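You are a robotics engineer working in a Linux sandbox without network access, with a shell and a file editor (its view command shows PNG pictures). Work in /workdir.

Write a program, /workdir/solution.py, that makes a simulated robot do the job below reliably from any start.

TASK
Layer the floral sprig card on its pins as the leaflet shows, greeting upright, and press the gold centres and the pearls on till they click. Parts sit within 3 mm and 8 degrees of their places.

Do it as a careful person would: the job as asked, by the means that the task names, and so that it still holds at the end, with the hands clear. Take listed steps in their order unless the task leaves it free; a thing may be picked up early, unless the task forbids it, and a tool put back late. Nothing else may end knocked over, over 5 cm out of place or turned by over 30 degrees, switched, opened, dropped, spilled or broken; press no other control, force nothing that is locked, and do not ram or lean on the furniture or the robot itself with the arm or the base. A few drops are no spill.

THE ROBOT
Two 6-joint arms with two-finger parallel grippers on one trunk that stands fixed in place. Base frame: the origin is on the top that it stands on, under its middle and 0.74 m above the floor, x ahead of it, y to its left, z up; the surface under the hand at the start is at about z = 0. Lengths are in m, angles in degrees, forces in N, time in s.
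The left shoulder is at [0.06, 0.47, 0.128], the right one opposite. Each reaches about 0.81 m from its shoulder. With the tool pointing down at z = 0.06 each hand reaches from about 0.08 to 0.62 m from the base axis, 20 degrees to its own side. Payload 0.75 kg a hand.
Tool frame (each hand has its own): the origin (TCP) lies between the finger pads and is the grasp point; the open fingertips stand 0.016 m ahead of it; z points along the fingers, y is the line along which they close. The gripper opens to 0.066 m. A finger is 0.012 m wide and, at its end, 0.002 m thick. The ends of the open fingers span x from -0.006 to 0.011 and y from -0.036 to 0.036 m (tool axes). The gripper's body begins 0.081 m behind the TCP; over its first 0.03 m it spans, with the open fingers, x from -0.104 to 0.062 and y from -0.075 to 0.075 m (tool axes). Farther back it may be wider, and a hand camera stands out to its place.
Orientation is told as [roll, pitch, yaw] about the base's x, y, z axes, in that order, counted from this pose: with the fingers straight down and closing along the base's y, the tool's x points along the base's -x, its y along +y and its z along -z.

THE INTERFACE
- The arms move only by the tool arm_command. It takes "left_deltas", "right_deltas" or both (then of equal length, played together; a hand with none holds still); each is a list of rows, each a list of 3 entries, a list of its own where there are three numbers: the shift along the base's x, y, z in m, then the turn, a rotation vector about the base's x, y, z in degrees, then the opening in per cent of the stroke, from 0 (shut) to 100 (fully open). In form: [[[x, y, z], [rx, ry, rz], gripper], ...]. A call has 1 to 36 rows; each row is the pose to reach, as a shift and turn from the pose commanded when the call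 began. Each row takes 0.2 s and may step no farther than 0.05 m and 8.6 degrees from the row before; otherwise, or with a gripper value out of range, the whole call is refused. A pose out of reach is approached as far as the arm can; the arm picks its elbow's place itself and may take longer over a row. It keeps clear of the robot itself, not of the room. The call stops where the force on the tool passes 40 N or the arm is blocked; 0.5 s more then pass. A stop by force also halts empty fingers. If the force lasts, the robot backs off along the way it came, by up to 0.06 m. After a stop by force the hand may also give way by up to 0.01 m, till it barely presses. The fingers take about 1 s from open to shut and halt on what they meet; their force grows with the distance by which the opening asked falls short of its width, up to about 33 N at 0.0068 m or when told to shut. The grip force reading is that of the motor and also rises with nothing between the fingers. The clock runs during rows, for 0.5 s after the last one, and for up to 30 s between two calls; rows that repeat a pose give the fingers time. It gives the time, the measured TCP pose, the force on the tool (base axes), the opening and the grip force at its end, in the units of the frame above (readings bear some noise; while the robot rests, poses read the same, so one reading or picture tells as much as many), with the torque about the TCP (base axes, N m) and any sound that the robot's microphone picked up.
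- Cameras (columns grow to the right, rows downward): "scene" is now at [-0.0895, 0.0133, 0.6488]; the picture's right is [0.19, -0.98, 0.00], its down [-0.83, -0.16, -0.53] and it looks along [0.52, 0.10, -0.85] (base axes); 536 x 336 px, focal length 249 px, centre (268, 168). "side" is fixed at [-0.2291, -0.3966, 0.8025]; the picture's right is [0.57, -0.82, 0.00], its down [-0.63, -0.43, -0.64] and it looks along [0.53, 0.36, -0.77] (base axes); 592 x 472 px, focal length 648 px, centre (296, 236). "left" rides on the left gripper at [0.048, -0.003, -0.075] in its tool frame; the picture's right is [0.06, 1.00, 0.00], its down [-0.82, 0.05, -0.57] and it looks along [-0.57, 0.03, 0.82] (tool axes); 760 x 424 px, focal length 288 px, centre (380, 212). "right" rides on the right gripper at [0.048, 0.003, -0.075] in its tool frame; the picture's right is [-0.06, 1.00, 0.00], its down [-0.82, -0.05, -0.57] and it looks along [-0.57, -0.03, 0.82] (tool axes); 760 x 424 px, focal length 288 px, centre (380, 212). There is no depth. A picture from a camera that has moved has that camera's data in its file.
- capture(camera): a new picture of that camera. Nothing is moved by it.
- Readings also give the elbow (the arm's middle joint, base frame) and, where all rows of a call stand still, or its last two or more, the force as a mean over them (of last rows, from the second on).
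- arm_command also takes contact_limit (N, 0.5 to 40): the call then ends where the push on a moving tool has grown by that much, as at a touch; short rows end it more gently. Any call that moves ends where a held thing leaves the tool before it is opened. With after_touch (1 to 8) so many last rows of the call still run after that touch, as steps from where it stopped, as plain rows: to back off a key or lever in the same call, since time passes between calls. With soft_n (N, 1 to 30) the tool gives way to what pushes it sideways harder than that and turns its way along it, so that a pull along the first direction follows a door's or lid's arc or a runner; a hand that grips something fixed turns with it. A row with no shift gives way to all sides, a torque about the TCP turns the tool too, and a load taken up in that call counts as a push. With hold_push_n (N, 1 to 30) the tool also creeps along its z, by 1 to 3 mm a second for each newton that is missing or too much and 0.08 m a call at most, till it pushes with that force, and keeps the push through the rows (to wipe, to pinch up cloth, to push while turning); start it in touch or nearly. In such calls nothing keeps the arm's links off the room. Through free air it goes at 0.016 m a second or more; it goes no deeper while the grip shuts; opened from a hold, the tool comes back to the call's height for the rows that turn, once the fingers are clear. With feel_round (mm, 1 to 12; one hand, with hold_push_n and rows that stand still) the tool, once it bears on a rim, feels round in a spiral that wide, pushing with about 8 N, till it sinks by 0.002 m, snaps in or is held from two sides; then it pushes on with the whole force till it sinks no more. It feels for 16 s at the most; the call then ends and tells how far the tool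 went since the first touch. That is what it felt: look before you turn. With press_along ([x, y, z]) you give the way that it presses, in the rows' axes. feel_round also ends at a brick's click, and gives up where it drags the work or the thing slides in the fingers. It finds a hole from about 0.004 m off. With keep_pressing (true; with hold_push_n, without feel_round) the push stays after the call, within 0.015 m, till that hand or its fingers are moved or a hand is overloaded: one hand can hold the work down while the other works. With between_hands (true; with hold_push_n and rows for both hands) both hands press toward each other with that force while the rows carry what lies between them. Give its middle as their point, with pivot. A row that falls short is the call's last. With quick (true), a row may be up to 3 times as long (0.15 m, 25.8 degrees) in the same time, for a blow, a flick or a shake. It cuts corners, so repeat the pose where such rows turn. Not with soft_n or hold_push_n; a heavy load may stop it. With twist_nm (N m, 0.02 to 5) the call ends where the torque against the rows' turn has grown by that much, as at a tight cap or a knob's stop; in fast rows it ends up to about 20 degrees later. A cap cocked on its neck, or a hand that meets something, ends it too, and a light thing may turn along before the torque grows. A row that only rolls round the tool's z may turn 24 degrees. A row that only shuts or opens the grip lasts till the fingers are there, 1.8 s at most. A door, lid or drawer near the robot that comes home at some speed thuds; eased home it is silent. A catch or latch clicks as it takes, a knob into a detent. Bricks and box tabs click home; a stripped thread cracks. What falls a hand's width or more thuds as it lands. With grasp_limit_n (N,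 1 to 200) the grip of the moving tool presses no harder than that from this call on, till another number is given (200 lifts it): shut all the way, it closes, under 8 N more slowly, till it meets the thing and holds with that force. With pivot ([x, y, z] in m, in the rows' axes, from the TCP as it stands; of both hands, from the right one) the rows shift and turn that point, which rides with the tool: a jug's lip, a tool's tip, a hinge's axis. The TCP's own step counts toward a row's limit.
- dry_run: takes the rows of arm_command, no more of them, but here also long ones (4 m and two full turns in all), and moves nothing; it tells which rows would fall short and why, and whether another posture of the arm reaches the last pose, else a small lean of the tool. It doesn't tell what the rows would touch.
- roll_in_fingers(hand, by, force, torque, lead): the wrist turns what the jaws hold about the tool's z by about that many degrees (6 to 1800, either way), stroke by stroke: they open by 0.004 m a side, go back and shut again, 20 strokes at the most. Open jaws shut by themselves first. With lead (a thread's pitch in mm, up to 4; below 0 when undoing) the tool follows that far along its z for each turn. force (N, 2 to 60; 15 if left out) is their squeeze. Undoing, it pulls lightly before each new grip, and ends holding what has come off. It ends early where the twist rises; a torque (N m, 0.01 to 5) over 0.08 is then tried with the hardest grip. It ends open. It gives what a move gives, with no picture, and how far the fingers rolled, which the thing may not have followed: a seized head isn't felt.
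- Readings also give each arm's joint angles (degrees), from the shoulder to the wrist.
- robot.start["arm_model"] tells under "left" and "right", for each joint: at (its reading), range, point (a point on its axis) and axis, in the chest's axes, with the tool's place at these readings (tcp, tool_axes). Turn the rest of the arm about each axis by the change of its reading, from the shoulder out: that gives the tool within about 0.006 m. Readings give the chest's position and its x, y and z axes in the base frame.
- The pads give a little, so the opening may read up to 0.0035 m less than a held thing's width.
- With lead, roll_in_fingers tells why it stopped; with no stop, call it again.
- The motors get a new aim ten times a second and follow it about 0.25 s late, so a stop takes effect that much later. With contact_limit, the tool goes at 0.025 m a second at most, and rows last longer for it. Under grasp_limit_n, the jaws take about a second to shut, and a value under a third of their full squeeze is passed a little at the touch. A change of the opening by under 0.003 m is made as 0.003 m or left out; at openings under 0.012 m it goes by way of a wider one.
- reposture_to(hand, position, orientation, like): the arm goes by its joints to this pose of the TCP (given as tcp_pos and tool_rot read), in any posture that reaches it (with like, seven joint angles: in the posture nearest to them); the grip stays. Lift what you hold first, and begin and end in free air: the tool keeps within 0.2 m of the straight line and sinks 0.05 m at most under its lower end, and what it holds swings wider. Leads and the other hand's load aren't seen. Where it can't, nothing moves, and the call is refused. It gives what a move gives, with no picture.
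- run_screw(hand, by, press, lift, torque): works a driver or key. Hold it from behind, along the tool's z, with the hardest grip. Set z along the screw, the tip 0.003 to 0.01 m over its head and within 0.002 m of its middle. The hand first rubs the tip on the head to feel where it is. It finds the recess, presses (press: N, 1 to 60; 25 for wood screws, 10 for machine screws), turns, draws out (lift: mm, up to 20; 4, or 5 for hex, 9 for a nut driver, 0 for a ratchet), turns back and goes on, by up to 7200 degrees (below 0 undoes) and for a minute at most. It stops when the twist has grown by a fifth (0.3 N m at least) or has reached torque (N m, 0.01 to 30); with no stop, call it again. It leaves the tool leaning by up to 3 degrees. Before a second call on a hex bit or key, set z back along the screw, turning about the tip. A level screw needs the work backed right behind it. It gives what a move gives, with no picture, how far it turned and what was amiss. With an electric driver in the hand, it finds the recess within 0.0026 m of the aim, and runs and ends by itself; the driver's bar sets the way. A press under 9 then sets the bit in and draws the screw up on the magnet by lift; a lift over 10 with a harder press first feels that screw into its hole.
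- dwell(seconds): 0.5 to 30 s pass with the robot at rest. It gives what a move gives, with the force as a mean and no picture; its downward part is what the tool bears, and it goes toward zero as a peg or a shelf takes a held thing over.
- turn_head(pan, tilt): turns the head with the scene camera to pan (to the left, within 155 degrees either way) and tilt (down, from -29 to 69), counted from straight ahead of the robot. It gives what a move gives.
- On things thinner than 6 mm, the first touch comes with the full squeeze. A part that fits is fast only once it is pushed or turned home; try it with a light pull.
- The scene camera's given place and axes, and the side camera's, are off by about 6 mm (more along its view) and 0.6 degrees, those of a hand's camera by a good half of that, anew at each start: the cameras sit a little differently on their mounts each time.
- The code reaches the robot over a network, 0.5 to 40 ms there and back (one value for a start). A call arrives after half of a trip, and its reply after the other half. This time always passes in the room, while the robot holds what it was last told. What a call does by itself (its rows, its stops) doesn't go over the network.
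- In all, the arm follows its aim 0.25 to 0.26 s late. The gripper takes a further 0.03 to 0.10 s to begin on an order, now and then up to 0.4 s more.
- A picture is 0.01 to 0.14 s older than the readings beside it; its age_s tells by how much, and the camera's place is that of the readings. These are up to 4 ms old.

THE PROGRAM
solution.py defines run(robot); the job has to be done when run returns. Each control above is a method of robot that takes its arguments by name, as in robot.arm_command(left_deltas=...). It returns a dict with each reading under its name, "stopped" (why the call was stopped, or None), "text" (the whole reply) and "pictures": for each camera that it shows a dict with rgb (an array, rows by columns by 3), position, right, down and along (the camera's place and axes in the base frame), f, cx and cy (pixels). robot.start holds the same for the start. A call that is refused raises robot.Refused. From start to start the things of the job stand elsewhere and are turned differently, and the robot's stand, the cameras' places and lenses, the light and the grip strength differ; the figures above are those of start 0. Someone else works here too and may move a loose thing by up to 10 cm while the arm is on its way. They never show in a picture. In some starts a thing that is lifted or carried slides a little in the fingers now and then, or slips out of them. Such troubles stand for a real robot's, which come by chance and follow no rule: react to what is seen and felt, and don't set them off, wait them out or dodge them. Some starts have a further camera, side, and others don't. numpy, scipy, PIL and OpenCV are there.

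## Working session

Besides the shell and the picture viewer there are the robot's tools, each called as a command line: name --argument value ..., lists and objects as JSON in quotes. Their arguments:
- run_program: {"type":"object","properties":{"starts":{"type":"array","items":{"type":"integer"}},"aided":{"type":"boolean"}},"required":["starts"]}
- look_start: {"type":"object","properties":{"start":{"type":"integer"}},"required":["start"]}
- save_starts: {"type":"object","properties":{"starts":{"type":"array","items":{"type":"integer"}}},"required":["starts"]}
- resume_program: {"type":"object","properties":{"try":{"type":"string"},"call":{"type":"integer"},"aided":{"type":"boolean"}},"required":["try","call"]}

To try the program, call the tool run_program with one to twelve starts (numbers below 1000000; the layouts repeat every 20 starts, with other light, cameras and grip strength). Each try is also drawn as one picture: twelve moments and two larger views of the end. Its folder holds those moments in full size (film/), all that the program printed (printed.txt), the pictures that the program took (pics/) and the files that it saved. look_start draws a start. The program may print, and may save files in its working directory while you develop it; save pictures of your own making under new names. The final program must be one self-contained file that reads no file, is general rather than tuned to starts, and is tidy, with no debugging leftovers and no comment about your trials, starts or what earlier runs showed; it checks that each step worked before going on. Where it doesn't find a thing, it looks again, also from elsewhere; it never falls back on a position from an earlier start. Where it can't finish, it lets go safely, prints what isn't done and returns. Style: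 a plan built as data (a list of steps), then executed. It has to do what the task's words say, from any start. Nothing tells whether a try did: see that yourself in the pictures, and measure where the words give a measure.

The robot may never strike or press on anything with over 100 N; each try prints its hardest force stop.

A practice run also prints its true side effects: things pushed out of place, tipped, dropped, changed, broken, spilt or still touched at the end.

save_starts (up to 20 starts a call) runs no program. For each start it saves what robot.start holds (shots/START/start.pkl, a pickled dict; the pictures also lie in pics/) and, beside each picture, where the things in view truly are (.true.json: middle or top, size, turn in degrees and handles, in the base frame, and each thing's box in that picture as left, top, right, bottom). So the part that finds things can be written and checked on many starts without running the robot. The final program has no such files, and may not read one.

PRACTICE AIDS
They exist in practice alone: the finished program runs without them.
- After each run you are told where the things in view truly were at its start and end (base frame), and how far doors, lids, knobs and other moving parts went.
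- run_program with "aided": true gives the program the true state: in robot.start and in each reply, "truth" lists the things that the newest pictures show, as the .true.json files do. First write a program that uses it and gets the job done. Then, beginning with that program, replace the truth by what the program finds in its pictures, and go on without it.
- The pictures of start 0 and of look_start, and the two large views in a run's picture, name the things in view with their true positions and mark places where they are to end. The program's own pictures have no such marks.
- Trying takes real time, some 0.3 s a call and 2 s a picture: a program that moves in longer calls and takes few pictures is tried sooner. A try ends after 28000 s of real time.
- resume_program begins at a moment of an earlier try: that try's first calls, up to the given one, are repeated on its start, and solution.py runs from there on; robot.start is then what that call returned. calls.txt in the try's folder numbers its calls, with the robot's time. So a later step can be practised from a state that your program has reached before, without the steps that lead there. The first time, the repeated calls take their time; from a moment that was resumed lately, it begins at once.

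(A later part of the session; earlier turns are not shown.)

```bash
cd /workdir; ls; ls src dev runs; wc -l src/* dev/*.py; cat src/a_head.py src/b_shapes.py
```

```text
__pycache__
dev
mont.py
pics
runs
shots
solution.py
src
start0
v
dev:
an1.py
an2.py
an3.py
an4.py
an5.py
an6.py
ba.pkl
ba.py
ba2.pkl
ba2.py
base0.py
build.sh
col.py
fake.py
fing.py
harness.py
id1.py
id2.py
idle.py
kin.py
ld.py
lf.py
lib.py
m1.py
m2.py
m3.py
m4.py
mv.py
pins.py
rect.py
show.py
sq.py
t2.py
t_mask.py
t_off.py
t_pan.py
t_scene.py
vis0.py

runs:
002_start7
003_start0
004_start0
005_start0
006_start0
007_start0
008_start0
009_start0
010_start0
011_start0
012_start0
013_start0
014_start0

src:
a_head.py
b_shapes.py
c_vision.py
d_arm.py
e_bench.py
    97 src/a_head.py
   168 src/b_shapes.py
   239 src/c_vision.py
   292 src/d_arm.py
   136 src/e_bench.py
     9 dev/an1.py
    10 dev/an2.py
    10 dev/an3.py
    32 dev/an4.py
    10 dev/an5.py
    18 dev/an6.py
   103 dev/ba.py
    33 dev/ba2.py
    36 dev/base0.py
    29 dev/col.py
     7 dev/fake.py
    41 dev/fing.py
    68 dev/harness.py
    12 dev/id1.py
    12 dev/id2.py
     1 dev/idle.py
    28 dev/kin.py
    31 dev/ld.py
    14 dev/lf.py
    11 dev/lib.py
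    30 dev/m1.py
    23 dev/m2.py
    19 dev/m3.py
    26 dev/m4.py
     5 dev/mv.py
    13 dev/pins.py
    26 dev/rect.py
    25 dev/show.py
    17 dev/sq.py
    24 dev/t2.py
    11 dev/t_mask.py
    20 dev/t_off.py
    10 dev/t_pan.py
    24 dev/t_scene.py
    68 dev/vis0.py
  1788 total
"""Layers the floral sprig card on its pins and presses the centres and pearls on.

Lengths are in mm and angles in radians. Poses are 4 x 4 matrices in the card's
frame: x to the card's right, y to its top, z up from the table. A hand's pose is
that of the point between its fingertips, with the tool's axes.
"""
from copy import copy
from dataclasses import dataclass, replace

import cv2
import numpy as np
from scipy.spatial.transform import Rotation

DEG = np.pi / 180


class Trouble(Exception):
    """A step did not work out."""


# ---------------------------------------------------------------- geometry

def pose(p=(0, 0, 0), rot=np.eye(3)):
    out = np.eye(4)
    out[:3, :3], out[:3, 3] = rot, p
    return out


def turn(x=0.0, y=0.0, z=0.0):
    return Rotation.from_rotvec([x, y, z]).as_matrix()


def inverse(t):
    return pose(-t[:3, :3].T @ t[:3, 3], t[:3, :3].T)


def apply(t, points):
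    return np.asarray(points, float) @ t[:3, :3].T + t[:3, 3]


def nudged(t, twist):
    """The pose shifted by twist[:3] and turned about its origin by twist[3:]."""
    return pose(t[:3, 3] + twist[:3], turn(*twist[3:]) @ t[:3, :3])


def difference(a, b):
    """The twist that takes pose b to pose a."""
    return np.r_[a[:3, 3] - b[:3, 3], Rotation.from_matrix(a[:3, :3] @ b[:3, :3].T).as_rotvec()]


def raised(t, height):
    return pose(t[:3, 3] + [0, 0, height], t[:3, :3])


def heading(t):
    return np.arctan2(t[1, 0] - t[0, 1], t[0, 0] + t[1, 1])


def tilt(t):
    return np.arccos(np.clip(t[2, 2], -1, 1))


def wrapped(angle, period=2 * np.pi):
    return (angle + period / 2) % period - period / 2


def unit(v):
    return v / (np.linalg.norm(v, axis=-1, keepdims=True) + 1e-12)


def ramp(x, start, end):
    return np.clip((x - start) / (end - start), 0, 1)


def spread(xy, z, lean, yaw):
    """Covariance of a pose from its standard deviations in mm and degrees."""
    return np.diag(np.square([xy, xy, z, lean * DEG, lean * DEG, yaw * DEG]))


def circle(radius, angles):
    return radius * np.c_[np.cos(angles), np.sin(angles)]


def at_height(points, z):
    return np.c_[points, np.broadcast_to(z, len(points))]


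def along_edges(corners, spacing, closed=True):
    """Points along a polygon's edges, and the edges' directions there."""
    ends = np.roll(corners, -1, axis=0)
    points, ways = [], []
    for a, b in list(zip(corners, ends))[:None if closed else -1]:
        count = max(1, round(np.linalg.norm(b - a) / spacing))
        points.append(a + (np.arange(count)[:, None] + 0.5) / count * (b - a))
        ways.append(np.tile(unit(b - a), (count, 1)))
    return np.vstack(points), np.vstack(ways)


# ---------------------------------------------------------------- the kit's shapes

MAT_TOP = 9.0
CARD_TOP = 14.0
HOLE = 2.47     # radius
PINS = {'pink': (-43, 5, 35.5), 'orange': (2, 21, 35.5), 'yellow': (46, 8, 35.5),
        'left': (-41, -42, 27.5), 'right': (41, -42, 27.5)}


class Flat:
    """A cut-out, given by its upper rim (anticlockwise), the height of its edge, and its holes."""

    def __init__(self, rim, edge, symmetry, holes=((0, 0),), thickness=3.7, spacing=1.5, printed=0):
        self.printed = printed      # radius within which print hides its own colour
        self.edge, self.period, self.top = edge, 2 * np.pi / symmetry, rim[:, 2].max()
        self.holes, self.thickness = at_height(np.reshape(holes, (-1, 2)), 0), thickness
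        self.points, self.ways = along_edges(rim, spacing)
        self.bore = np.zeros((2, 0, 3))

    def gripped(self, axis, scale):
        """The shape squeezed along an axis, with its holes open to view."""
        shape, squeeze = copy(self), np.eye(3) + (scale - 1) * np.outer(axis, axis)
        shape.points, shape.ways = self.points @ squeeze, unit(self.ways @ squeeze)
        ring = at_height(circle(HOLE, -np.arange(24) * np.pi / 12), 0)
        shape.bore = np.array([(self.holes[:, None] + ring @ squeeze).reshape(-1, 3),
                               np.tile(unit(np.cross(ring, [0, 0, 1]) @ squeeze), (len(self.holes), 1))])
        return shape

    def span(self, middle, yaw):
        """The middle and the width of what the fingers close on, set about that middle with that yaw."""
        across = (self.points - middle) @ turn(z=yaw)
        low, high = np.percentile(across[abs(across[:, 0]) < 6.5, 1], (0, 100))
        return middle + turn(z=yaw)[:, 1] * (low + high) / 2, high - low

    def cover(self, eye):
        facing = np.sum((eye - self.points) * np.cross(self.ways, [0, 0, 1]), axis=1) > 0
        return self.points - facing[:, None] * [0, 0, self.edge]

    def outline(self, eye):
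        """Points of the outline as seen from the eye, and its direction there."""
        points, ways = self.bore
        slant = np.sum((eye - points) * np.cross(ways, [0, 0, 1]), axis=1) / eye[2]
        sight = self.thickness * np.linalg.norm((eye - points)[:, :2], axis=1) / eye[2]
        clear = 2 * HOLE * abs(slant) * self.thickness > sight ** 2
        points = points + (slant < 0)[:, None] * [0, 0, self.thickness]
        return np.vstack([self.cover(eye), points[clear]]), np.vstack([self.ways, ways[clear]])


class Round:
    """A convex turned body, given by (radius, height) pairs."""
    period, printed, holes = 0.1, 0, np.zeros((1, 3))

    def __init__(self, profile):
        angles = np.arange(48) * np.pi / 24
        self.points = np.vstack([at_height(circle(r, angles), z) for r, z in profile])
        self.top = self.points[:, 2].max()

    def gripped(self, axis, scale):
        return self

    def span(self, middle, yaw):
        return middle, 2 * self.points[:, 0].max()

    def cover(self, eye):
        sight = unit(-eye)
        across = unit(np.cross(sight, [0.01, 1, 0]))
        rays = self.points - eye
        flat = rays @ np.c_[across, np.cross(across, sight)] / (rays @ sight)[:, None]
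        return self.points[cv2.convexHull(np.float32(flat * 1e3), returnPoints=False)[:, 0]]

    def outline(self, eye):
        return along_edges(self.cover(eye), 0.8)


def rectangle(half_x, half_y, z, edge, spacing=3.5):
    corners = np.array([[-1, -1], [1, -1], [1, 1], [-1, 1]]) * [half_x, half_y]
    return Flat(at_height(corners, z), edge, 2, [p[:2] for p in PINS.values()], edge, spacing)


def stem_shape(half_width=2.68, ring=7.14):
    """The stem, about its middle hole."""
    spine = np.array([(-72.8, -23.9), (-59.8, -8), *(PINS[c][:2] for c in ('pink', 'orange', 'yellow')), (71.8, 15.8)])
    spine -= PINS['orange'][:2]
    rim = []
    for line in (spine, spine[::-1]):
        ways = np.unwrap(np.arctan2(*np.diff(line, axis=0).T[::-1]))
        for joint, before, after in zip(line[1:-1], ways, ways[1:]):
            if abs(joint[0]) < 50:
                neck = np.arcsin(half_width / ring)
                rim.append(joint + circle(ring, np.linspace(before - np.pi + neck, after - neck, 13)))
            else:
                rim.append(joint + circle(half_width, [(before + after - np.pi) / 2]))
        rim.append(line[-1] + circle(half_width, ways[-1] + np.linspace(-np.pi / 2, np.pi / 2, 5)))
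    return Flat(at_height(np.vstack(rim), 3.1), 3.0, 1, spine[2:5], 3.1)


def leaf_shape():
    quarter = np.array([(32.9, 0), (30.4, 2.95), (27.3, 5.53), (24.3, 7.45), (21.3, 8.84), (18.2, 9.55), (15.2, 9.45),
                        (12.1, 8.58), (9.1, 7.22), (7.1, 5.4), (4.96, 5), (3.5, 6.1), (1.8, 6.8), (0, 7.05)])
    half = np.vstack([quarter, quarter[-2:0:-1] * [-1, 1]])
    return Flat(at_height(np.vstack([half, -half]), 2.5), 2.5, 2, thickness=2.5)


def blossom_shape(radius, height, cup):
    angles = np.array([-33, -29, -24, -18, -12, -6, 0, 6, 12, 18, 24, 29, 33]) * DEG
    radii = radius * np.interp(abs(angles) / DEG, [0, 6, 12, 18, 24, 29, 33], [1, .985, .97, .923, .873, .795, .713])
    petal = at_height(circle(radii[:, None], angles), height - cup * (radius - radii * np.cos(angles)))
    return Flat(np.vstack([petal @ turn(z=k * 72 * DEG).T for k in range(5)]), 0, 5)


def banner_shape(length=55.85, width=9.03, notch=4.7):
    half = np.array([(length, -width), (length - notch, 0), (length, width)])
    return Flat(at_height(np.vstack([half, -half]), 5.0), 5.0, 2, [(-41, 0), (41, 0)], 5.0, printed=29)


def cap_shape(radius, height, dome):
    arc = np.linspace(0, np.pi / 2, 8)
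    return Round([(radius, 0), *np.c_[radius * np.cos(arc), height - dome * (1 - np.sin(arc))]])


class Fingers:
    """The edges of both fingers that the hand's own camera sees."""
    SIDE = np.array([(10.1, 15.9, -28), (4.85, 2.14, 0), (4.85, 0, 0), (-4.85, 0, 0), (-16.1, 3.2, -30)])
    top = 0

    def __init__(self, opening):
        self.sides = [(self.SIDE + [0, opening / 2, 0]) * [1, sign, 1] for sign in (1, -1)]

    def outline(self, eye):
        lines = [along_edges(side[k:k + 2][::sign], 1.0, closed=False)
                 for side, sign in zip(self.sides, (1, -1)) for k in (0, 2, 3)]
        return np.vstack([p[1:-1] for p, _ in lines]), np.vstack([w[1:-1] for _, w in lines])

    def cover(self, eye):
        return self.sides[0]


@dataclass(eq=False)
class Thing:
    name: str
    colour: str
    shape: object
    rest: float                 # height of its underside where it is laid out
    pose: np.ndarray = None     # None while its place is unknown
    doubt: np.ndarray = None    # covariance of the pose
    placed: bool = False


def kit():
    things = [
        Thing('card', 'pink', rectangle(85.35, 60.4, 0.3, 0), CARD_TOP),
        Thing('mat', 'grey', rectangle(339.4, 139.5, MAT_TOP, MAT_TOP, 6), 0),
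        Thing('panel', 'white', rectangle(82.29, 57.26, 2, 2), 23),
        Thing('banner', 'navy', banner_shape(), 23),
        Thing('large pink', 'pink', blossom_shape(23.3, 9.8, 0.25), 21),
        Thing('large orange', 'orange', blossom_shape(20.2, 9.8, 0.33), 21),
        Thing('large yellow', 'yellow', blossom_shape(17.74, 9.7, 0.40), 21),
        Thing('small pink', 'pink', blossom_shape(16.77, 8.9, 0.37), 21),
        Thing('small orange', 'orange', blossom_shape(14.55, 8.8, 0.54), 21),
        Thing('small yellow', 'yellow', blossom_shape(12.75, 8.8, 0.68), 21),
        *(Thing(f'leaves {k}', 'green', leaf_shape(), 21) for k in (1, 2, 3)),
        Thing('stem', 'green', stem_shape(), 21),
        *(Thing(f'centre {k}', 'gold', cap_shape(6.5, 14, 4.5), MAT_TOP) for k in (1, 2, 3)),
        *(Thing(f'pearl {k}', 'white', cap_shape(6, 12, 4.2), MAT_TOP) for k in (1, 2)),
    ]
    return {thing.name: thing for thing in things}
```

```bash
cd /workdir; cat src/d_arm.py
```

```text
# ---------------------------------------------------------------- the arms

STROKE = 66.1
JOINTS = [0, 1, 3, 4, 5, 6]
TIP = pose((3.3, 0, 16))        # the fingertips in the tool's frame
UPRIGHT = np.diag([-1, 1, -1])  # the tool's axes when its angles read zero


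def down(p, yaw):
    """The hand pointing down at p, with its camera toward yaw."""
    return pose(p, turn(z=yaw) @ np.diag([1, -1, -1]))


def camera_pose(picture):
    axes = np.transpose([picture['right'], picture['down'], picture['along']])
    return pose(1e3 * np.array(picture['position']), Rotation.from_matrix(axes).as_matrix())


class Chain:
    """An arm's kinematics, as its motors read them."""

    def __init__(self, start, side, from_base):
        model = start['arm_model'][side]
        chest = from_base @ pose(1e3 * np.array(start['chest position']), np.transpose(start['chest axes']))
        self.zero, self.range = (np.array(model[key])[JOINTS] * DEG for key in ('at', 'range'))
        self.points = apply(chest, 1e3 * np.array(model['point'])[JOINTS])
        self.axes = unit(np.array(model['axis'])[JOINTS]) @ chest[:3, :3].T
        tool = Rotation.from_matrix(np.transpose(model['tool_axes'])).as_matrix()
        self.tip = chest @ pose(1e3 * np.array(model['tcp']), tool) @ TIP

    def at(self, q):
        """The hand's pose and its Jacobian."""
        moved, points, axes = np.eye(4), [], []
        for point, axis, rot in zip(self.points, self.axes, Rotation.from_rotvec(self.axes * (q - self.zero)[:, None]).as_matrix()):
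            points.append(apply(moved, point))
            axes.append(moved[:3, :3] @ axis)
            moved = moved @ pose(point - rot @ point, rot)
        hand = moved @ self.tip
        return hand, np.c_[np.cross(axes, hand[:3, 3] - points), axes].T


def solve(kinematics, goal, q):
    """Joint angles near q that give the goal, or None."""
    scale = np.array([1, 1, 1, 200, 200, 200])
    for _ in range(40):
        hand, jacobian = kinematics(q)
        error, jacobian = difference(goal, hand) * scale, jacobian * scale[:, None]
        if abs(error).max() < 0.005:
            return q
        step = np.linalg.solve(jacobian.T @ jacobian + 0.1 * np.eye(6), jacobian.T @ error)
        q = q + step / max(1, abs(step).max() / 0.3)
    return None


class Errors:
    """How far the hand truly lies from its reading: a Gaussian process over the joint angles."""
    FIXED = np.square(np.r_[[2 * DEG] * 6, [2 * DEG] * 6, [1.5] * 3, [0.5 * DEG] * 3, 10, 10, 2, 0.2 * DEG, 0.2 * DEG, DEG])

    def __init__(self):
        self.angles, self.rows, self.values = np.zeros((0, 6)), np.zeros((0, 6, 24)), np.zeros(0)
        self.gram, self.inverse, self.weights = np.zeros((0, 0)), np.zeros((0, 0)), np.zeros((0, 24))

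    @staticmethod
    def basis(hand, jacobian):
        """The effect of joint offsets, of sag, and of offsets of the tool and of the card."""
        weight_arm = jacobian[2] - np.cross(jacobian[3:].T, 120 * hand[:3, 2])[:, 2]
        card = np.eye(6)
        card[:3, 3:] = np.cross(np.eye(3), hand[:3, 3]).T
        return np.c_[jacobian, jacobian * weight_arm / [400, 400, 300, 80, 80, 80], np.kron(np.eye(2), hand[:3, :3]), card]

    def kernel(self, q, angles, ages):
        apart = np.linalg.norm((angles - q) * [1, 1, 1, 1, 1, 0.5], axis=1)
        local = (0.5 * DEG) ** 2 * np.exp(-0.5 * (apart / 0.7) ** 2) + (0.08 * DEG) ** 2 * np.exp(-apart / 0.4)
        local += (0.03 * DEG) ** 2 * np.exp(-ages / 2)
        return self.FIXED + local[:, None] * (np.arange(24) < 6)

    def links(self, q, age):
        return self.kernel(q, self.angles, np.arange(len(self.angles))[::-1] + age)

    def mean(self, q, basis):
        return basis @ np.sum(self.links(q, 0) * self.weights, axis=0)

    def doubt(self, q, basis):
        shared = (self.rows * self.links(q, 1)[:, None]).reshape(-1, 24) @ basis.T
        return basis * self.kernel(q, q[None], np.zeros(1)) @ basis.T - shared.T @ self.inverse @ shared

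    def learn(self, q, basis, error, twist, before, after):
        """Takes in a fit that moved the estimate by twist, to error, and narrowed its doubt from before to after."""
        gains, axes = np.linalg.eigh(np.linalg.inv(after) - np.linalg.inv(before))
        roots = np.sqrt(np.maximum(gains, 1e-4))
        rows = roots[:, None] * axes.T @ basis
        value = roots * (axes.T @ error) + axes.T @ np.linalg.solve(before, twist) / roots
        shared = (self.rows * self.links(q, 1)[:, None]).reshape(-1, 24) @ rows.T
        own = rows * self.kernel(q, q[None], np.zeros(1)) @ rows.T + np.eye(6)
        self.gram = np.block([[self.gram, shared], [shared.T, own]])
        self.angles, self.values = np.vstack([self.angles, q]), np.r_[self.values, value]
        self.rows = np.concatenate([self.rows, rows[None]])
        self.inverse = np.linalg.inv(self.gram)
        self.weights = np.einsum('nij,ni->nj', self.rows, np.linalg.solve(self.gram, self.values).reshape(-1, 6))


class Arm:
    """Moves a hand to true poses, through the friction in its joints."""
    # How far the command leads a joint that turns backward, and one that turns forward, at 500 mm of reach.
    LEADS = np.array([[-0.14, -1.9, -0.8, -0.2, -0.2, -0.15], [0.18, -0.35, -0.1, 0.35, 0.4, 0.2]]) * DEG
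    SHAKE = np.array([0.8, -0.8, 0.5, -0.4, 0]) * DEG       # leaves a wrist joint in the middle of its play
    WRIST = np.isin(np.arange(6), (3, 4))
    FINE = ([3, 4, 5], [1, 3, 4, 5], [1, 2, 3, 4, 5], [0, 1, 2, 3, 4, 5])

    def __init__(self, robot, side, from_base):
        self.robot, self.side, self.from_base = robot, side, from_base
        self.chain, self.errors = Chain(robot.start, side, from_base), Errors()
        self.leads = self.LEADS.copy()
        self.read(robot.start)
        self.order, self.asked = self.q, STROKE         # commanded angles and opening
        self.mount = self.grey = None                   # the camera in the hand's frame; its colour cast
        self.held = self.grip = self.grip_doubt = None  # the thing in the fingers; its pose in the hand's frame

    def read(self, reply):
        rot = Rotation.from_euler('xyz', reply[f'{self.side}_tool_rot'], degrees=True).as_matrix() @ UPRIGHT
        tip = self.from_base @ pose(1e3 * np.array(reply[f'{self.side}_tcp_pos']), rot) @ TIP
        angles = np.array(reply[f'{self.side}_joint angles'])[JOINTS] * DEG
        solved = solve(self.chain.at, tip, angles)
        self.q = angles if solved is None else solved
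        self.opening, self.pinch = 1e3 * reply[f'{self.side}_width'], reply[f'{self.side}_finger_force']
        self.force = self.from_base[:3, :3] @ reply[f'{self.side}_contact_force']

    def truly(self, q):
        """The hand's true pose at these readings, and its Jacobian."""
        hand, jacobian = self.chain.at(q)
        return nudged(hand, self.errors.mean(q, Errors.basis(hand, jacobian))), jacobian

    @property
    def hand(self):
        return self.truly(self.q)[0]

    def doubt(self):
        return self.errors.doubt(self.q, Errors.basis(*self.chain.at(self.q)))

    def learn(self, hand, twist, before, after):
        read, jacobian = self.chain.at(self.q)
        self.errors.learn(self.q, Errors.basis(read, jacobian), difference(hand, read), twist, before, after)

    def posture(self, goal):
        """Joint angles for the goal that keep well within the arm's range, or None."""
        out = (goal[:3, 3] - 216 * goal[:3, 2] - self.chain.points[0])[:2]
        waist = np.arctan2(-out[0], out[1])
        roll = wrapped(waist - np.arctan2(goal[0, 0], -goal[1, 0]))
        q = solve(self.truly, goal, np.array([waist, 20 * DEG, 80 * DEG, 0, 80 * DEG, roll]))
        if q is None:
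            return None
        q[5] = wrapped(q[5])
        low, high = self.chain.range.T + np.array([[8, 8, 22, 8, 8, 12], [-8, -6, -15, -8, -6, -12]]) * DEG
        return q if np.all((low < q) & (q < high)) else None

    def tool(self, q):
        """The TCP's pose in the base frame, as it is read at these angles."""
        return inverse(self.from_base) @ self.chain.at(q)[0] @ inverse(TIP)

    def load(self, q):
        """By how much the arm's weight scales the leads."""
        reach = np.linalg.norm((apply(self.chain.at(q)[0], (0, 0, -150)) - self.chain.points[0])[:2]) / 500
        return np.array([[1, reach, (1 + reach) / 2, 1, 1, 1], np.ones(6)])

    def eased(self):
        """Commanded angles at which friction surely holds each joint where it is."""
        low, high = self.leads * self.load(self.q)
        return self.q + np.clip(self.order - self.q, 0.7 * low + 0.3 * high, 0.3 * low + 0.7 * high)

    def note_leads(self, ways):
        """Learns from the lead that is left after each joint was sent the given way."""
        load = self.load(self.q)
        misses = np.clip((self.order - self.q) / load - self.leads, -0.5 * DEG, 0.5 * DEG)
        self.leads += 0.4 * misses * np.array([ways < 0, ways > 0]) * ~self.WRIST
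        self.leads[0] = np.minimum(self.leads[0], self.leads[1] - 0.15 * DEG)

    def anchor(self):
        """Sets the commanded pose outright, as rows only shift it."""
        order = self.eased()
        tool = self.tool(order)
        try:
            self.read(self.robot.reposture_to(
                hand=self.side, position=(tool[:3, 3] / 1e3).tolist(), like=np.insert(order / DEG, 2, 0).tolist(),
                orientation=Rotation.from_matrix(tool[:3, :3] @ UPRIGHT).as_euler('xyz', degrees=True).tolist()))
            self.order = order
        except self.robot.Refused:
            pass

    def send(self, orders, openings=None, **options):
        """Plays rows of commanded joint angles, with one opening or with one for each row. Returns the reply."""
        openings = np.broadcast_to(self.asked if openings is None else np.clip(openings, 0, STROKE), len(orders))
        start = self.tool(self.order)
        deltas = [difference(self.tool(q), start) for q in orders]
        rows = [[(d[:3] / 1e3).tolist(), (d[3:] / DEG).tolist(), 100 * float(w) / STROKE] for d, w in zip(deltas, openings)]
        reply = self.robot.arm_command(**{f'{self.side}_deltas': rows}, **options)
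        self.read(reply)
        self.order, self.asked = self.q if reply['stopped'] else orders[-1], openings[-1]
        if reply['stopped']:
            raise Trouble(f"the {self.side} arm was stopped: {reply['stopped']}")
        return reply

    def follow(self, poses, openings=None):
        """Goes through poses that lie close together, one in each row."""
        q, lead, orders = self.q, self.order - self.q, []
        for goal in poses:
            before, q = q, solve(self.truly, goal, q)
            if q is None or np.any((q < self.chain.range[:, 0]) | (q > self.chain.range[:, 1])):
                raise Trouble(f'the {self.side} arm cannot reach {goal[:3, 3].round()}')
            low, high = self.leads * self.load(q)
            lead = np.clip(lead + 10 * (q - before), low, high)
            orders.append(q + lead)
        openings = np.broadcast_to(self.asked if openings is None else openings, len(orders))
        orders, openings = orders + orders[-1:], np.r_[openings, openings[-1]]
        for k in range(0, len(orders), 36):
            self.send(orders[k:k + 36], openings[k:k + 36])
        self.note_leads(1.0 * (lead >= high) - (lead <= low))

    def travel(self, *goals, opening=None, speed=36):
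        """Goes through the goals along straight lines, to within a few millimetres."""
        poses = [self.hand]
        for goal in goals:
            start = poses[-1]
            first, last = self.posture(start), self.posture(goal)
            yaw = wrapped(np.arctan2(goal[1, 0], goal[0, 0]) - np.arctan2(start[1, 0], start[0, 0]))
            swing = 0
            if first is not None and last is not None and max(abs(first[3]), abs(last[3])) < 1:
                yaw, swing = yaw + 2 * np.pi * round(((last - first) @ [1, 0, 0, 0, 0, -1] - yaw) / (2 * np.pi)), abs(last - first).max()
            way = difference(goal, pose(start[:3, 3], turn(z=yaw) @ start[:3, :3]))
            turning = max(abs(yaw) + np.linalg.norm(way[3:]), swing)
            count = int(1.25 * max(np.linalg.norm(way[:3]) / speed, turning / (6.5 * DEG))) + 2
            pace = np.minimum(np.minimum(np.arange(count) + 1.5, np.arange(count)[::-1] + 0.5), max(1, count / 6))
            for share in np.cumsum(pace) / pace.sum():
                rot = turn(z=(share - 1) * yaw) @ turn(*share * way[3:]) @ turn(z=yaw) @ start[:3, :3]
                poses.append(pose(start[:3, 3] + share * way[:3], rot))
        self.follow(poses[1:], opening)

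    def settle(self, goal, tolerance, point=(0, 0, 0), tries=8, stride=np.inf, shake=True):
        """Brings a point of the hand to where the goal puts it, moving as few joints as will do.

        The tolerance holds for the place across and in height (mm), and for lean and yaw (degrees).
        No step changes the height by more than the stride. Returns whether the tolerance was met.
        """
        scale = np.repeat(tolerance, [2, 1, 2, 1]) * [1, 1, 1, DEG, DEG, DEG]
        for attempt in range(tries + 1):
            hand, jacobian = self.truly(self.q)
            jacobian[:3] += np.cross(jacobian[3:].T, hand[:3, :3] @ point).T
            error, jacobian = difference(goal @ pose(point), hand @ pose(point)) / scale, jacobian / scale[:, None]
            met = max(np.hypot(*error[:2]), np.hypot(*error[3:5]), abs(error[2]), abs(error[5])) < 1
            if met or attempt == tries:
                return met
            error[2] = np.clip(error[2], -stride / scale[2], stride / scale[2])
            for joints in self.FINE:
                step, firm = np.zeros(6), np.array([3, 3, 1, 1, 1, 1])
                step[joints] = np.linalg.lstsq(jacobian[:, joints] * firm[:, None], error * firm, rcond=None)[0]
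                left = error - jacobian @ step
                if max(np.hypot(*left[3:5]), abs(left).max()) < 0.85:
                    break
            step *= np.linalg.norm(jacobian * step, axis=0) > 0.3
            self.shift(step / max(1, abs(step).max() / (3 * DEG)), shake)

    def shift(self, step, shake=False):
        """Turns joints by small angles; those with none are eased so that friction holds them."""
        low, high = self.leads * self.load(self.q)
        shaken = self.WRIST & (step != 0) & shake
        lead = np.where(shaken, (low + high) / 2, np.where(step > 0, high, low))
        first, last = (np.where(step != 0, self.q + lead + share * step, self.eased()) for share in (0.5, 1))
        orders = np.array([first] + [last] * (4 if shaken.any() else 1))
        self.send(orders + np.outer(self.SHAKE[:len(orders)], shaken))
        self.note_leads(np.sign(step))
        self.leads += 0.7 * shaken * np.clip(self.order - self.q - lead, -DEG, DEG)

    def swung(self, goal, height):
        """The pose at that height above the goal from which the shoulder alone brings the hand to it."""
        shoulder = self.truly(self.q)[1][:, 1]
        return nudged(goal, shoulder * height / shoulder[2])

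    def swing(self, height):
        """Changes the hand's height by the shoulder alone, which keeps it on a sure arc."""
        self.shift(np.eye(6)[1] * height / self.truly(self.q)[1][2, 1])

    def fingers(self, opening):
        self.send([self.eased()] * 3, opening)

    def squeeze(self, force):
        """Shuts the fingers with that force. Returns whether they hold something."""
        for _ in range(4):
            before = self.opening
            self.send([self.eased()] * 4, 0, grasp_limit_n=force)
            if self.pinch > 0.5 * force or before - self.opening < 0.3:
                break
        return self.opening > 0.8
```

```bash
cd /workdir; cat src/c_vision.py
```

```text
# ---------------------------------------------------------------- pictures

# Lowest and highest hue in degrees, and full strength, of the log colours.
HUES = {'pink': (-8, 40, 0.7), 'orange': (-60, -35, 0.95), 'yellow': (-95, -66, 1.15), 'gold': (-95, -52, 1.15),
        'green': (-155, -108, 0.6)}


def log_colour(rgb):
    """Log red over green, log blue over green and log brightness."""
    logs = np.log(np.float32(rgb) + 6)
    return np.stack([logs[..., 0] - logs[..., 1], logs[..., 2] - logs[..., 1], logs.mean(-1)], -1)


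def grey_of(rgb):
    """The colour that the grey things have in this picture."""
    colours = log_colour(cv2.GaussianBlur(rgb, (0, 0), 1))[::2, ::2].reshape(-1, 3)
    colours = colours[colours[:, 2] > 4.4]
    grey = np.array([0, 0.06, 0])
    for radius in (0.15, 0.07, 0.04, 0.04):
        grey = np.median(colours[np.hypot(*(colours - grey).T[:2]) < radius], axis=0)
    return np.float32(grey)


def hue_match(colour, seen, slack=0):
    low, high = HUES[colour][:2]
    hue = np.arctan2(seen[..., 1], seen[..., 0]) / DEG
    return ramp(hue + slack, low - 5, low + 5) * ramp(hue - slack, high + 5, high - 5)


def rim_match(colour, inside, outside):
    """How much two colours look like the two sides of the rim of a thing of that colour (0 to 1)."""
    strength, lighter = np.hypot(inside[..., 0], inside[..., 1]), inside[..., 2] - outside[..., 2]
    beside = np.hypot(outside[..., 0], outside[..., 1])
    if colour == 'any':
        return ramp(np.linalg.norm(inside - outside, axis=-1), 0.08, 0.25)
    if colour == 'dark':
        return ramp(lighter, -0.25, -0.55)
    if colour == 'navy':
        return ramp(lighter, -0.12, -0.3) * ramp(inside[..., 1] - inside[..., 0], 0, 0.08)
    if colour == 'white':
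        return ramp(strength, 0.28, 0.18) * np.maximum(ramp(lighter, 0.06, 0.18), ramp(beside, 0.1, 0.3))
    if colour == 'grey':
        return ramp(strength, 0.2, 0.1) * ramp(outside[..., 0] - outside[..., 1], 0.12, 0.25)
    kept = np.sum(inside[..., :2] * outside[..., :2], axis=-1) / (strength ** 2 + 1e-6)
    return hue_match(colour, inside, 8) * ramp(strength, 0.12, 0.25) * ramp(kept, 0.8, 0.55)


def sample(image, px):
    return cv2.remap(image, np.float32(px[..., 0]), np.float32(px[..., 1]), cv2.INTER_LINEAR)


def fill(mask, px, value=1):
    cv2.fillPoly(mask, [np.int32(np.clip(px, -3e4, 3e4) * 16)], value, shift=4)


class View:
    """One picture, with the pose of its camera as far as it is known."""

    def __init__(self, picture, grey, camera):
        self.rgb = np.float32(picture['rgb'])
        self.colours = log_colour(cv2.GaussianBlur(self.rgb, (0, 0), 0.7)) - grey
        self.camera, self.matches = camera, {}
        self.focal, self.centre = picture['f'], np.array([picture['cx'], picture['cy']]) - 0.5
        self.free = np.pad(np.ones(np.subtract(self.rgb.shape[:2], 2), np.float32), 1)

    def project(self, points):
        local = apply(inverse(self.camera), points)
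        return self.centre + self.focal * local[:, :2] / np.maximum(local[:, 2:], 5)

    def on_level(self, px, z):
        """Where the rays through these pixels meet the height z."""
        rays = at_height((np.atleast_2d(px) - self.centre) / self.focal, 1) @ self.camera[:3, :3].T
        return self.camera[:3, 3] + rays * (z - self.camera[2, 3]) / np.minimum(rays[:, 2:], -0.02)

    def eye(self, where):
        return apply(inverse(where), self.camera[:3, 3])

    def cover(self, shape, where):
        return self.project(apply(where, shape.cover(self.eye(where))))

    def share(self, thing):
        """How much of the thing's outline is in plain view."""
        return sample(self.free, self.cover(thing.shape, thing.pose)[None]).mean()

    def distance(self, thing):
        return np.linalg.norm((thing.pose - self.camera)[:3, 3])

    def hide_fingers(self, hand, opening):
        rows, columns = self.free.shape
        for side in Fingers(max(opening - 0.6, 0)).sides:
            knee, *tip, back = self.project(apply(hand, side))
            outward = np.sign(knee[0] - tip[0][0])
            knee = knee + 0.6 * (knee - tip[0])
            border = knee + [outward * columns, -40]
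            far = back + 8 * (back - tip[-1])
            fill(self.free, np.array([border, knee, *tip, far, [border[0], 9 * rows]]), 0)

    def find_edges(self, px, normals, colour, reach, free):
        """For each pixel, how far along its normal the colour ends, and whether it does."""
        steps = np.arange(-reach - 3, reach + 4)
        lines = px[:, None] + steps[None, :, None] * normals[:, None]
        seen, clear = sample(self.colours, lines), sample(free, lines)

        def shifted(values, k):
            return values[:, 3 + k:len(steps) - 3 + k]

        score = np.minimum(np.minimum(shifted(clear, -3), shifted(clear, 3)), shifted(clear, 0))
        for k in (2, 3):
            score = np.minimum(score, rim_match(colour, shifted(seen, -k), shifted(seen, k)))
        slope = np.linalg.norm(shifted(seen, 1) - shifted(seen, -1), axis=-1)
        score = score * (0.3 + 0.7 * slope / (np.max(slope * (score > 0.3), axis=1, keepdims=True) + 1e-6))
        best = np.argmax(score * (1 - 0.5 * abs(steps[3:-3]) / (reach + 1)), axis=1)
        found = score[np.arange(len(best)), best] > 0.25
        offsets = steps[3:-3][best].astype(float)
        for _ in range(2):
            profile = sample(self.rgb, px[:, None] + (offsets[:, None] + np.linspace(-3, 3, 13))[..., None] * normals[:, None])
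            outside = profile[:, -2:].mean(1)
            jump = profile[:, :2].mean(1) - outside
            key = jump - 0.6 * jump.mean(1, keepdims=True) * (colour in HUES)
            share = np.einsum('nkc,nc->nk', profile - outside[:, None], key) / (np.sum(jump * key, 1)[:, None] + 1e-6)
            offsets += np.clip(0.5 * np.clip(share[:, 1:-1], -0.3, 1.3).sum(1) - 2.75, -1.5, 1.5)
        return offsets, found & (np.linalg.norm(jump, axis=1) > 15)

    def trace(self, thing, reach, free):
        """Points of the thing's outline that show, each with the pixel and normal of the edge found there."""
        points, ways = thing.shape.outline(self.eye(thing.pose))
        px = self.project(apply(thing.pose, points))
        depth = apply(inverse(self.camera) @ thing.pose, points)[:, 2]
        shown = (sample(free, px[None])[0] > 0.5) & (depth > 20)
        points, ways, px = points[shown], ways[shown], px[shown]
        if not shown.any():
            return points, px, px, 0
        normals = unit(self.project(apply(thing.pose, points + 0.1 * ways)) - px) @ [[0, 1], [-1, 0]]
        offsets, found = self.find_edges(px, normals, thing.colour, reach, free)
        return points[found], (px + offsets[:, None] * normals)[found], normals[found], shown.sum()

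    def misfit(self, where, points, px, normals):
        """Pixels from the outline to its edges, and their change with a shift of each point."""
        world = apply(where, points)
        local = apply(inverse(self.camera), world)
        slopes = np.c_[normals, -np.sum(normals * local[:, :2], 1) / local[:, 2]] * self.focal / local[:, 2:]
        return np.sum((px - self.project(world)) * normals, 1), slopes @ self.camera[:3, :3].T, world


@dataclass
class Match:
    """How well a thing's outline lies on the edges of a picture."""
    shown: int = 0
    hits: int = 0

    def good(self, share=0.5, least=12):
        return self.hits >= max(least, share * self.shown)


def align(view, things, camera_doubt, pivot, reaches):
    """Fits the camera and the things to the picture, each as far as its doubt allows.

    The camera's doubt is that of a twist about the pivot. Returns the twist
    that was made, the doubt that is left of it, and each thing's match.
    """
    mount = inverse(pose(pivot)) @ view.camera
    priors = [pose(pivot)] + [thing.pose for thing in things]
    weights = [np.linalg.inv(d + 1e-12 * np.eye(6)) for d in [camera_doubt] + [thing.doubt for thing in things]]
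    twists = np.zeros((len(priors), 6))
    matches = {thing: Match() for thing in things}
    for reach in reaches:
        free, traces = view.free.copy(), {}
        for thing in sorted(things, key=lambda t: -t.pose[2, 3] - t.shape.top):
            traces[thing] = view.trace(thing, reach, free)
            fill(free, view.cover(thing.shape, thing.pose), 0)
        scale = max(0.45, (reach - 1.5) / 3.5)
        for _ in range(3):
            normal, pull = np.zeros((twists.size, twists.size)), np.zeros(twists.size)
            for k, weight in enumerate(weights):
                normal[6 * k:6 * k + 6, 6 * k:6 * k + 6] = weight
                pull[6 * k:6 * k + 6] = -weight @ twists[k]
            for k, thing in enumerate(things, 1):
                errors, slopes, world = view.misfit(thing.pose, *traces[thing][:3])
                matches[thing] = Match(traces[thing][3], int(np.sum(abs(errors) < 1.0)))
                rows = np.c_[-slopes, -np.cross(world - pivot - twists[0, :3], slopes),
                             slopes, np.cross(world - thing.pose[:3, 3], slopes)]
                trust = 0.4 / (scale ** 2 + errors ** 2)
                index = np.r_[:6, 6 * k:6 * k + 6]
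                normal[np.ix_(index, index)] += rows.T @ (rows * trust[:, None])
                pull[index] += rows.T @ (trust * errors)
            doubts = np.linalg.inv(normal)
            twists += (doubts @ pull).reshape(-1, 6)
            view.camera = nudged(priors[0], twists[0]) @ mount
            for k, thing in enumerate(things, 1):
                thing.pose = nudged(priors[k], twists[k])
    for k, thing in enumerate(things, 1):
        thing.doubt = doubts[6 * k:6 * k + 6, 6 * k:6 * k + 6]
    return twists[0], doubts[:6, :6], matches


def evidence(colour, seen, free):
    """How much each point of a top view has that colour."""
    strength = np.hypot(seen[..., 0], seen[..., 1])
    if colour in HUES:
        return hue_match(colour, seen) * ramp(strength, 0.04, HUES[colour][2])
    plain = (strength < 0.08) & (free > 0)
    level = np.median(seen[plain, 2]) if plain.any() else 0
    plain = np.float32(plain & (abs(seen[..., 2] - level) < 0.2))
    level += cv2.GaussianBlur(plain * (seen[..., 2] - level), (0, 0), 15) / (cv2.GaussianBlur(plain, (0, 0), 15) + 0.01)
    if colour == 'white':
        return ramp(seen[..., 2] - level, 0.02, 0.25) * ramp(strength, 0.28, 0.15)
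    return ramp(seen[..., 2] - level, -0.15, -0.5) * ramp(seen[..., 1] - seen[..., 0], -0.05, 0.08)


def spot(view, thing, middle, radius, height, others=(), yaws=None):
    """Seeks the thing lying level within the radius of that middle. Returns a score (0 to 1) and its pose."""
    size = np.linalg.norm(thing.shape.points[:, :2], axis=1).max()
    cell = max(0.5, size / 40, np.max(radius) / 220)
    level, pad = height + 0.7 * thing.shape.top, int((size + 12) / cell)
    half = np.int32(np.broadcast_to(radius, 2) / cell)
    grid = np.stack(np.meshgrid(*(np.arange(-h - pad, h + pad + 1) for h in half)), -1) * cell + middle[:2]
    px = view.project(at_height(grid.reshape(-1, 2), level)).reshape(grid.shape)
    taken = np.zeros_like(view.free)
    for other in others:
        fill(taken, view.cover(other.shape, other.pose))
    free, vacant = sample(view.free, px), 1 - sample(cv2.dilate(taken, np.ones((3, 3))), px)
    shows = np.float32(evidence(thing.colour, sample(view.colours, px), free * vacant) * free * vacant)
    unprinted = np.hypot(*np.mgrid[-pad:pad + 1, -pad:pad + 1]) * cell >= thing.shape.printed
    band = cv2.getStructuringElement(cv2.MORPH_ELLIPSE, (2 * int(max(4 / cell, 2)) + 1,) * 2)
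    if yaws is None:
        yaws = np.arange(-thing.shape.period / 2, thing.shape.period / 2, min(3 / size, 0.12))
    best = (0, None)
    for yaw in yaws:
        where = pose([*middle[:2], height], turn(z=yaw))
        inside = np.zeros((2 * pad + 1,) * 2, np.float32)
        fill(inside, (view.on_level(view.cover(thing.shape, where), level) - where[:3, 3])[:, :2] / cell + pad)
        own, around = inside * unprinted, cv2.dilate(inside, band) - inside
        scores = cv2.matchTemplate(shows, own / own.sum() - 0.8 * around / around.sum(), cv2.TM_CCORR)
        _, score, _, place = cv2.minMaxLoc(scores)
        if score > best[0]:
            best = (score, nudged(where, np.r_[(place - half) * cell, 0, 0, 0, 0]))
    return best
```

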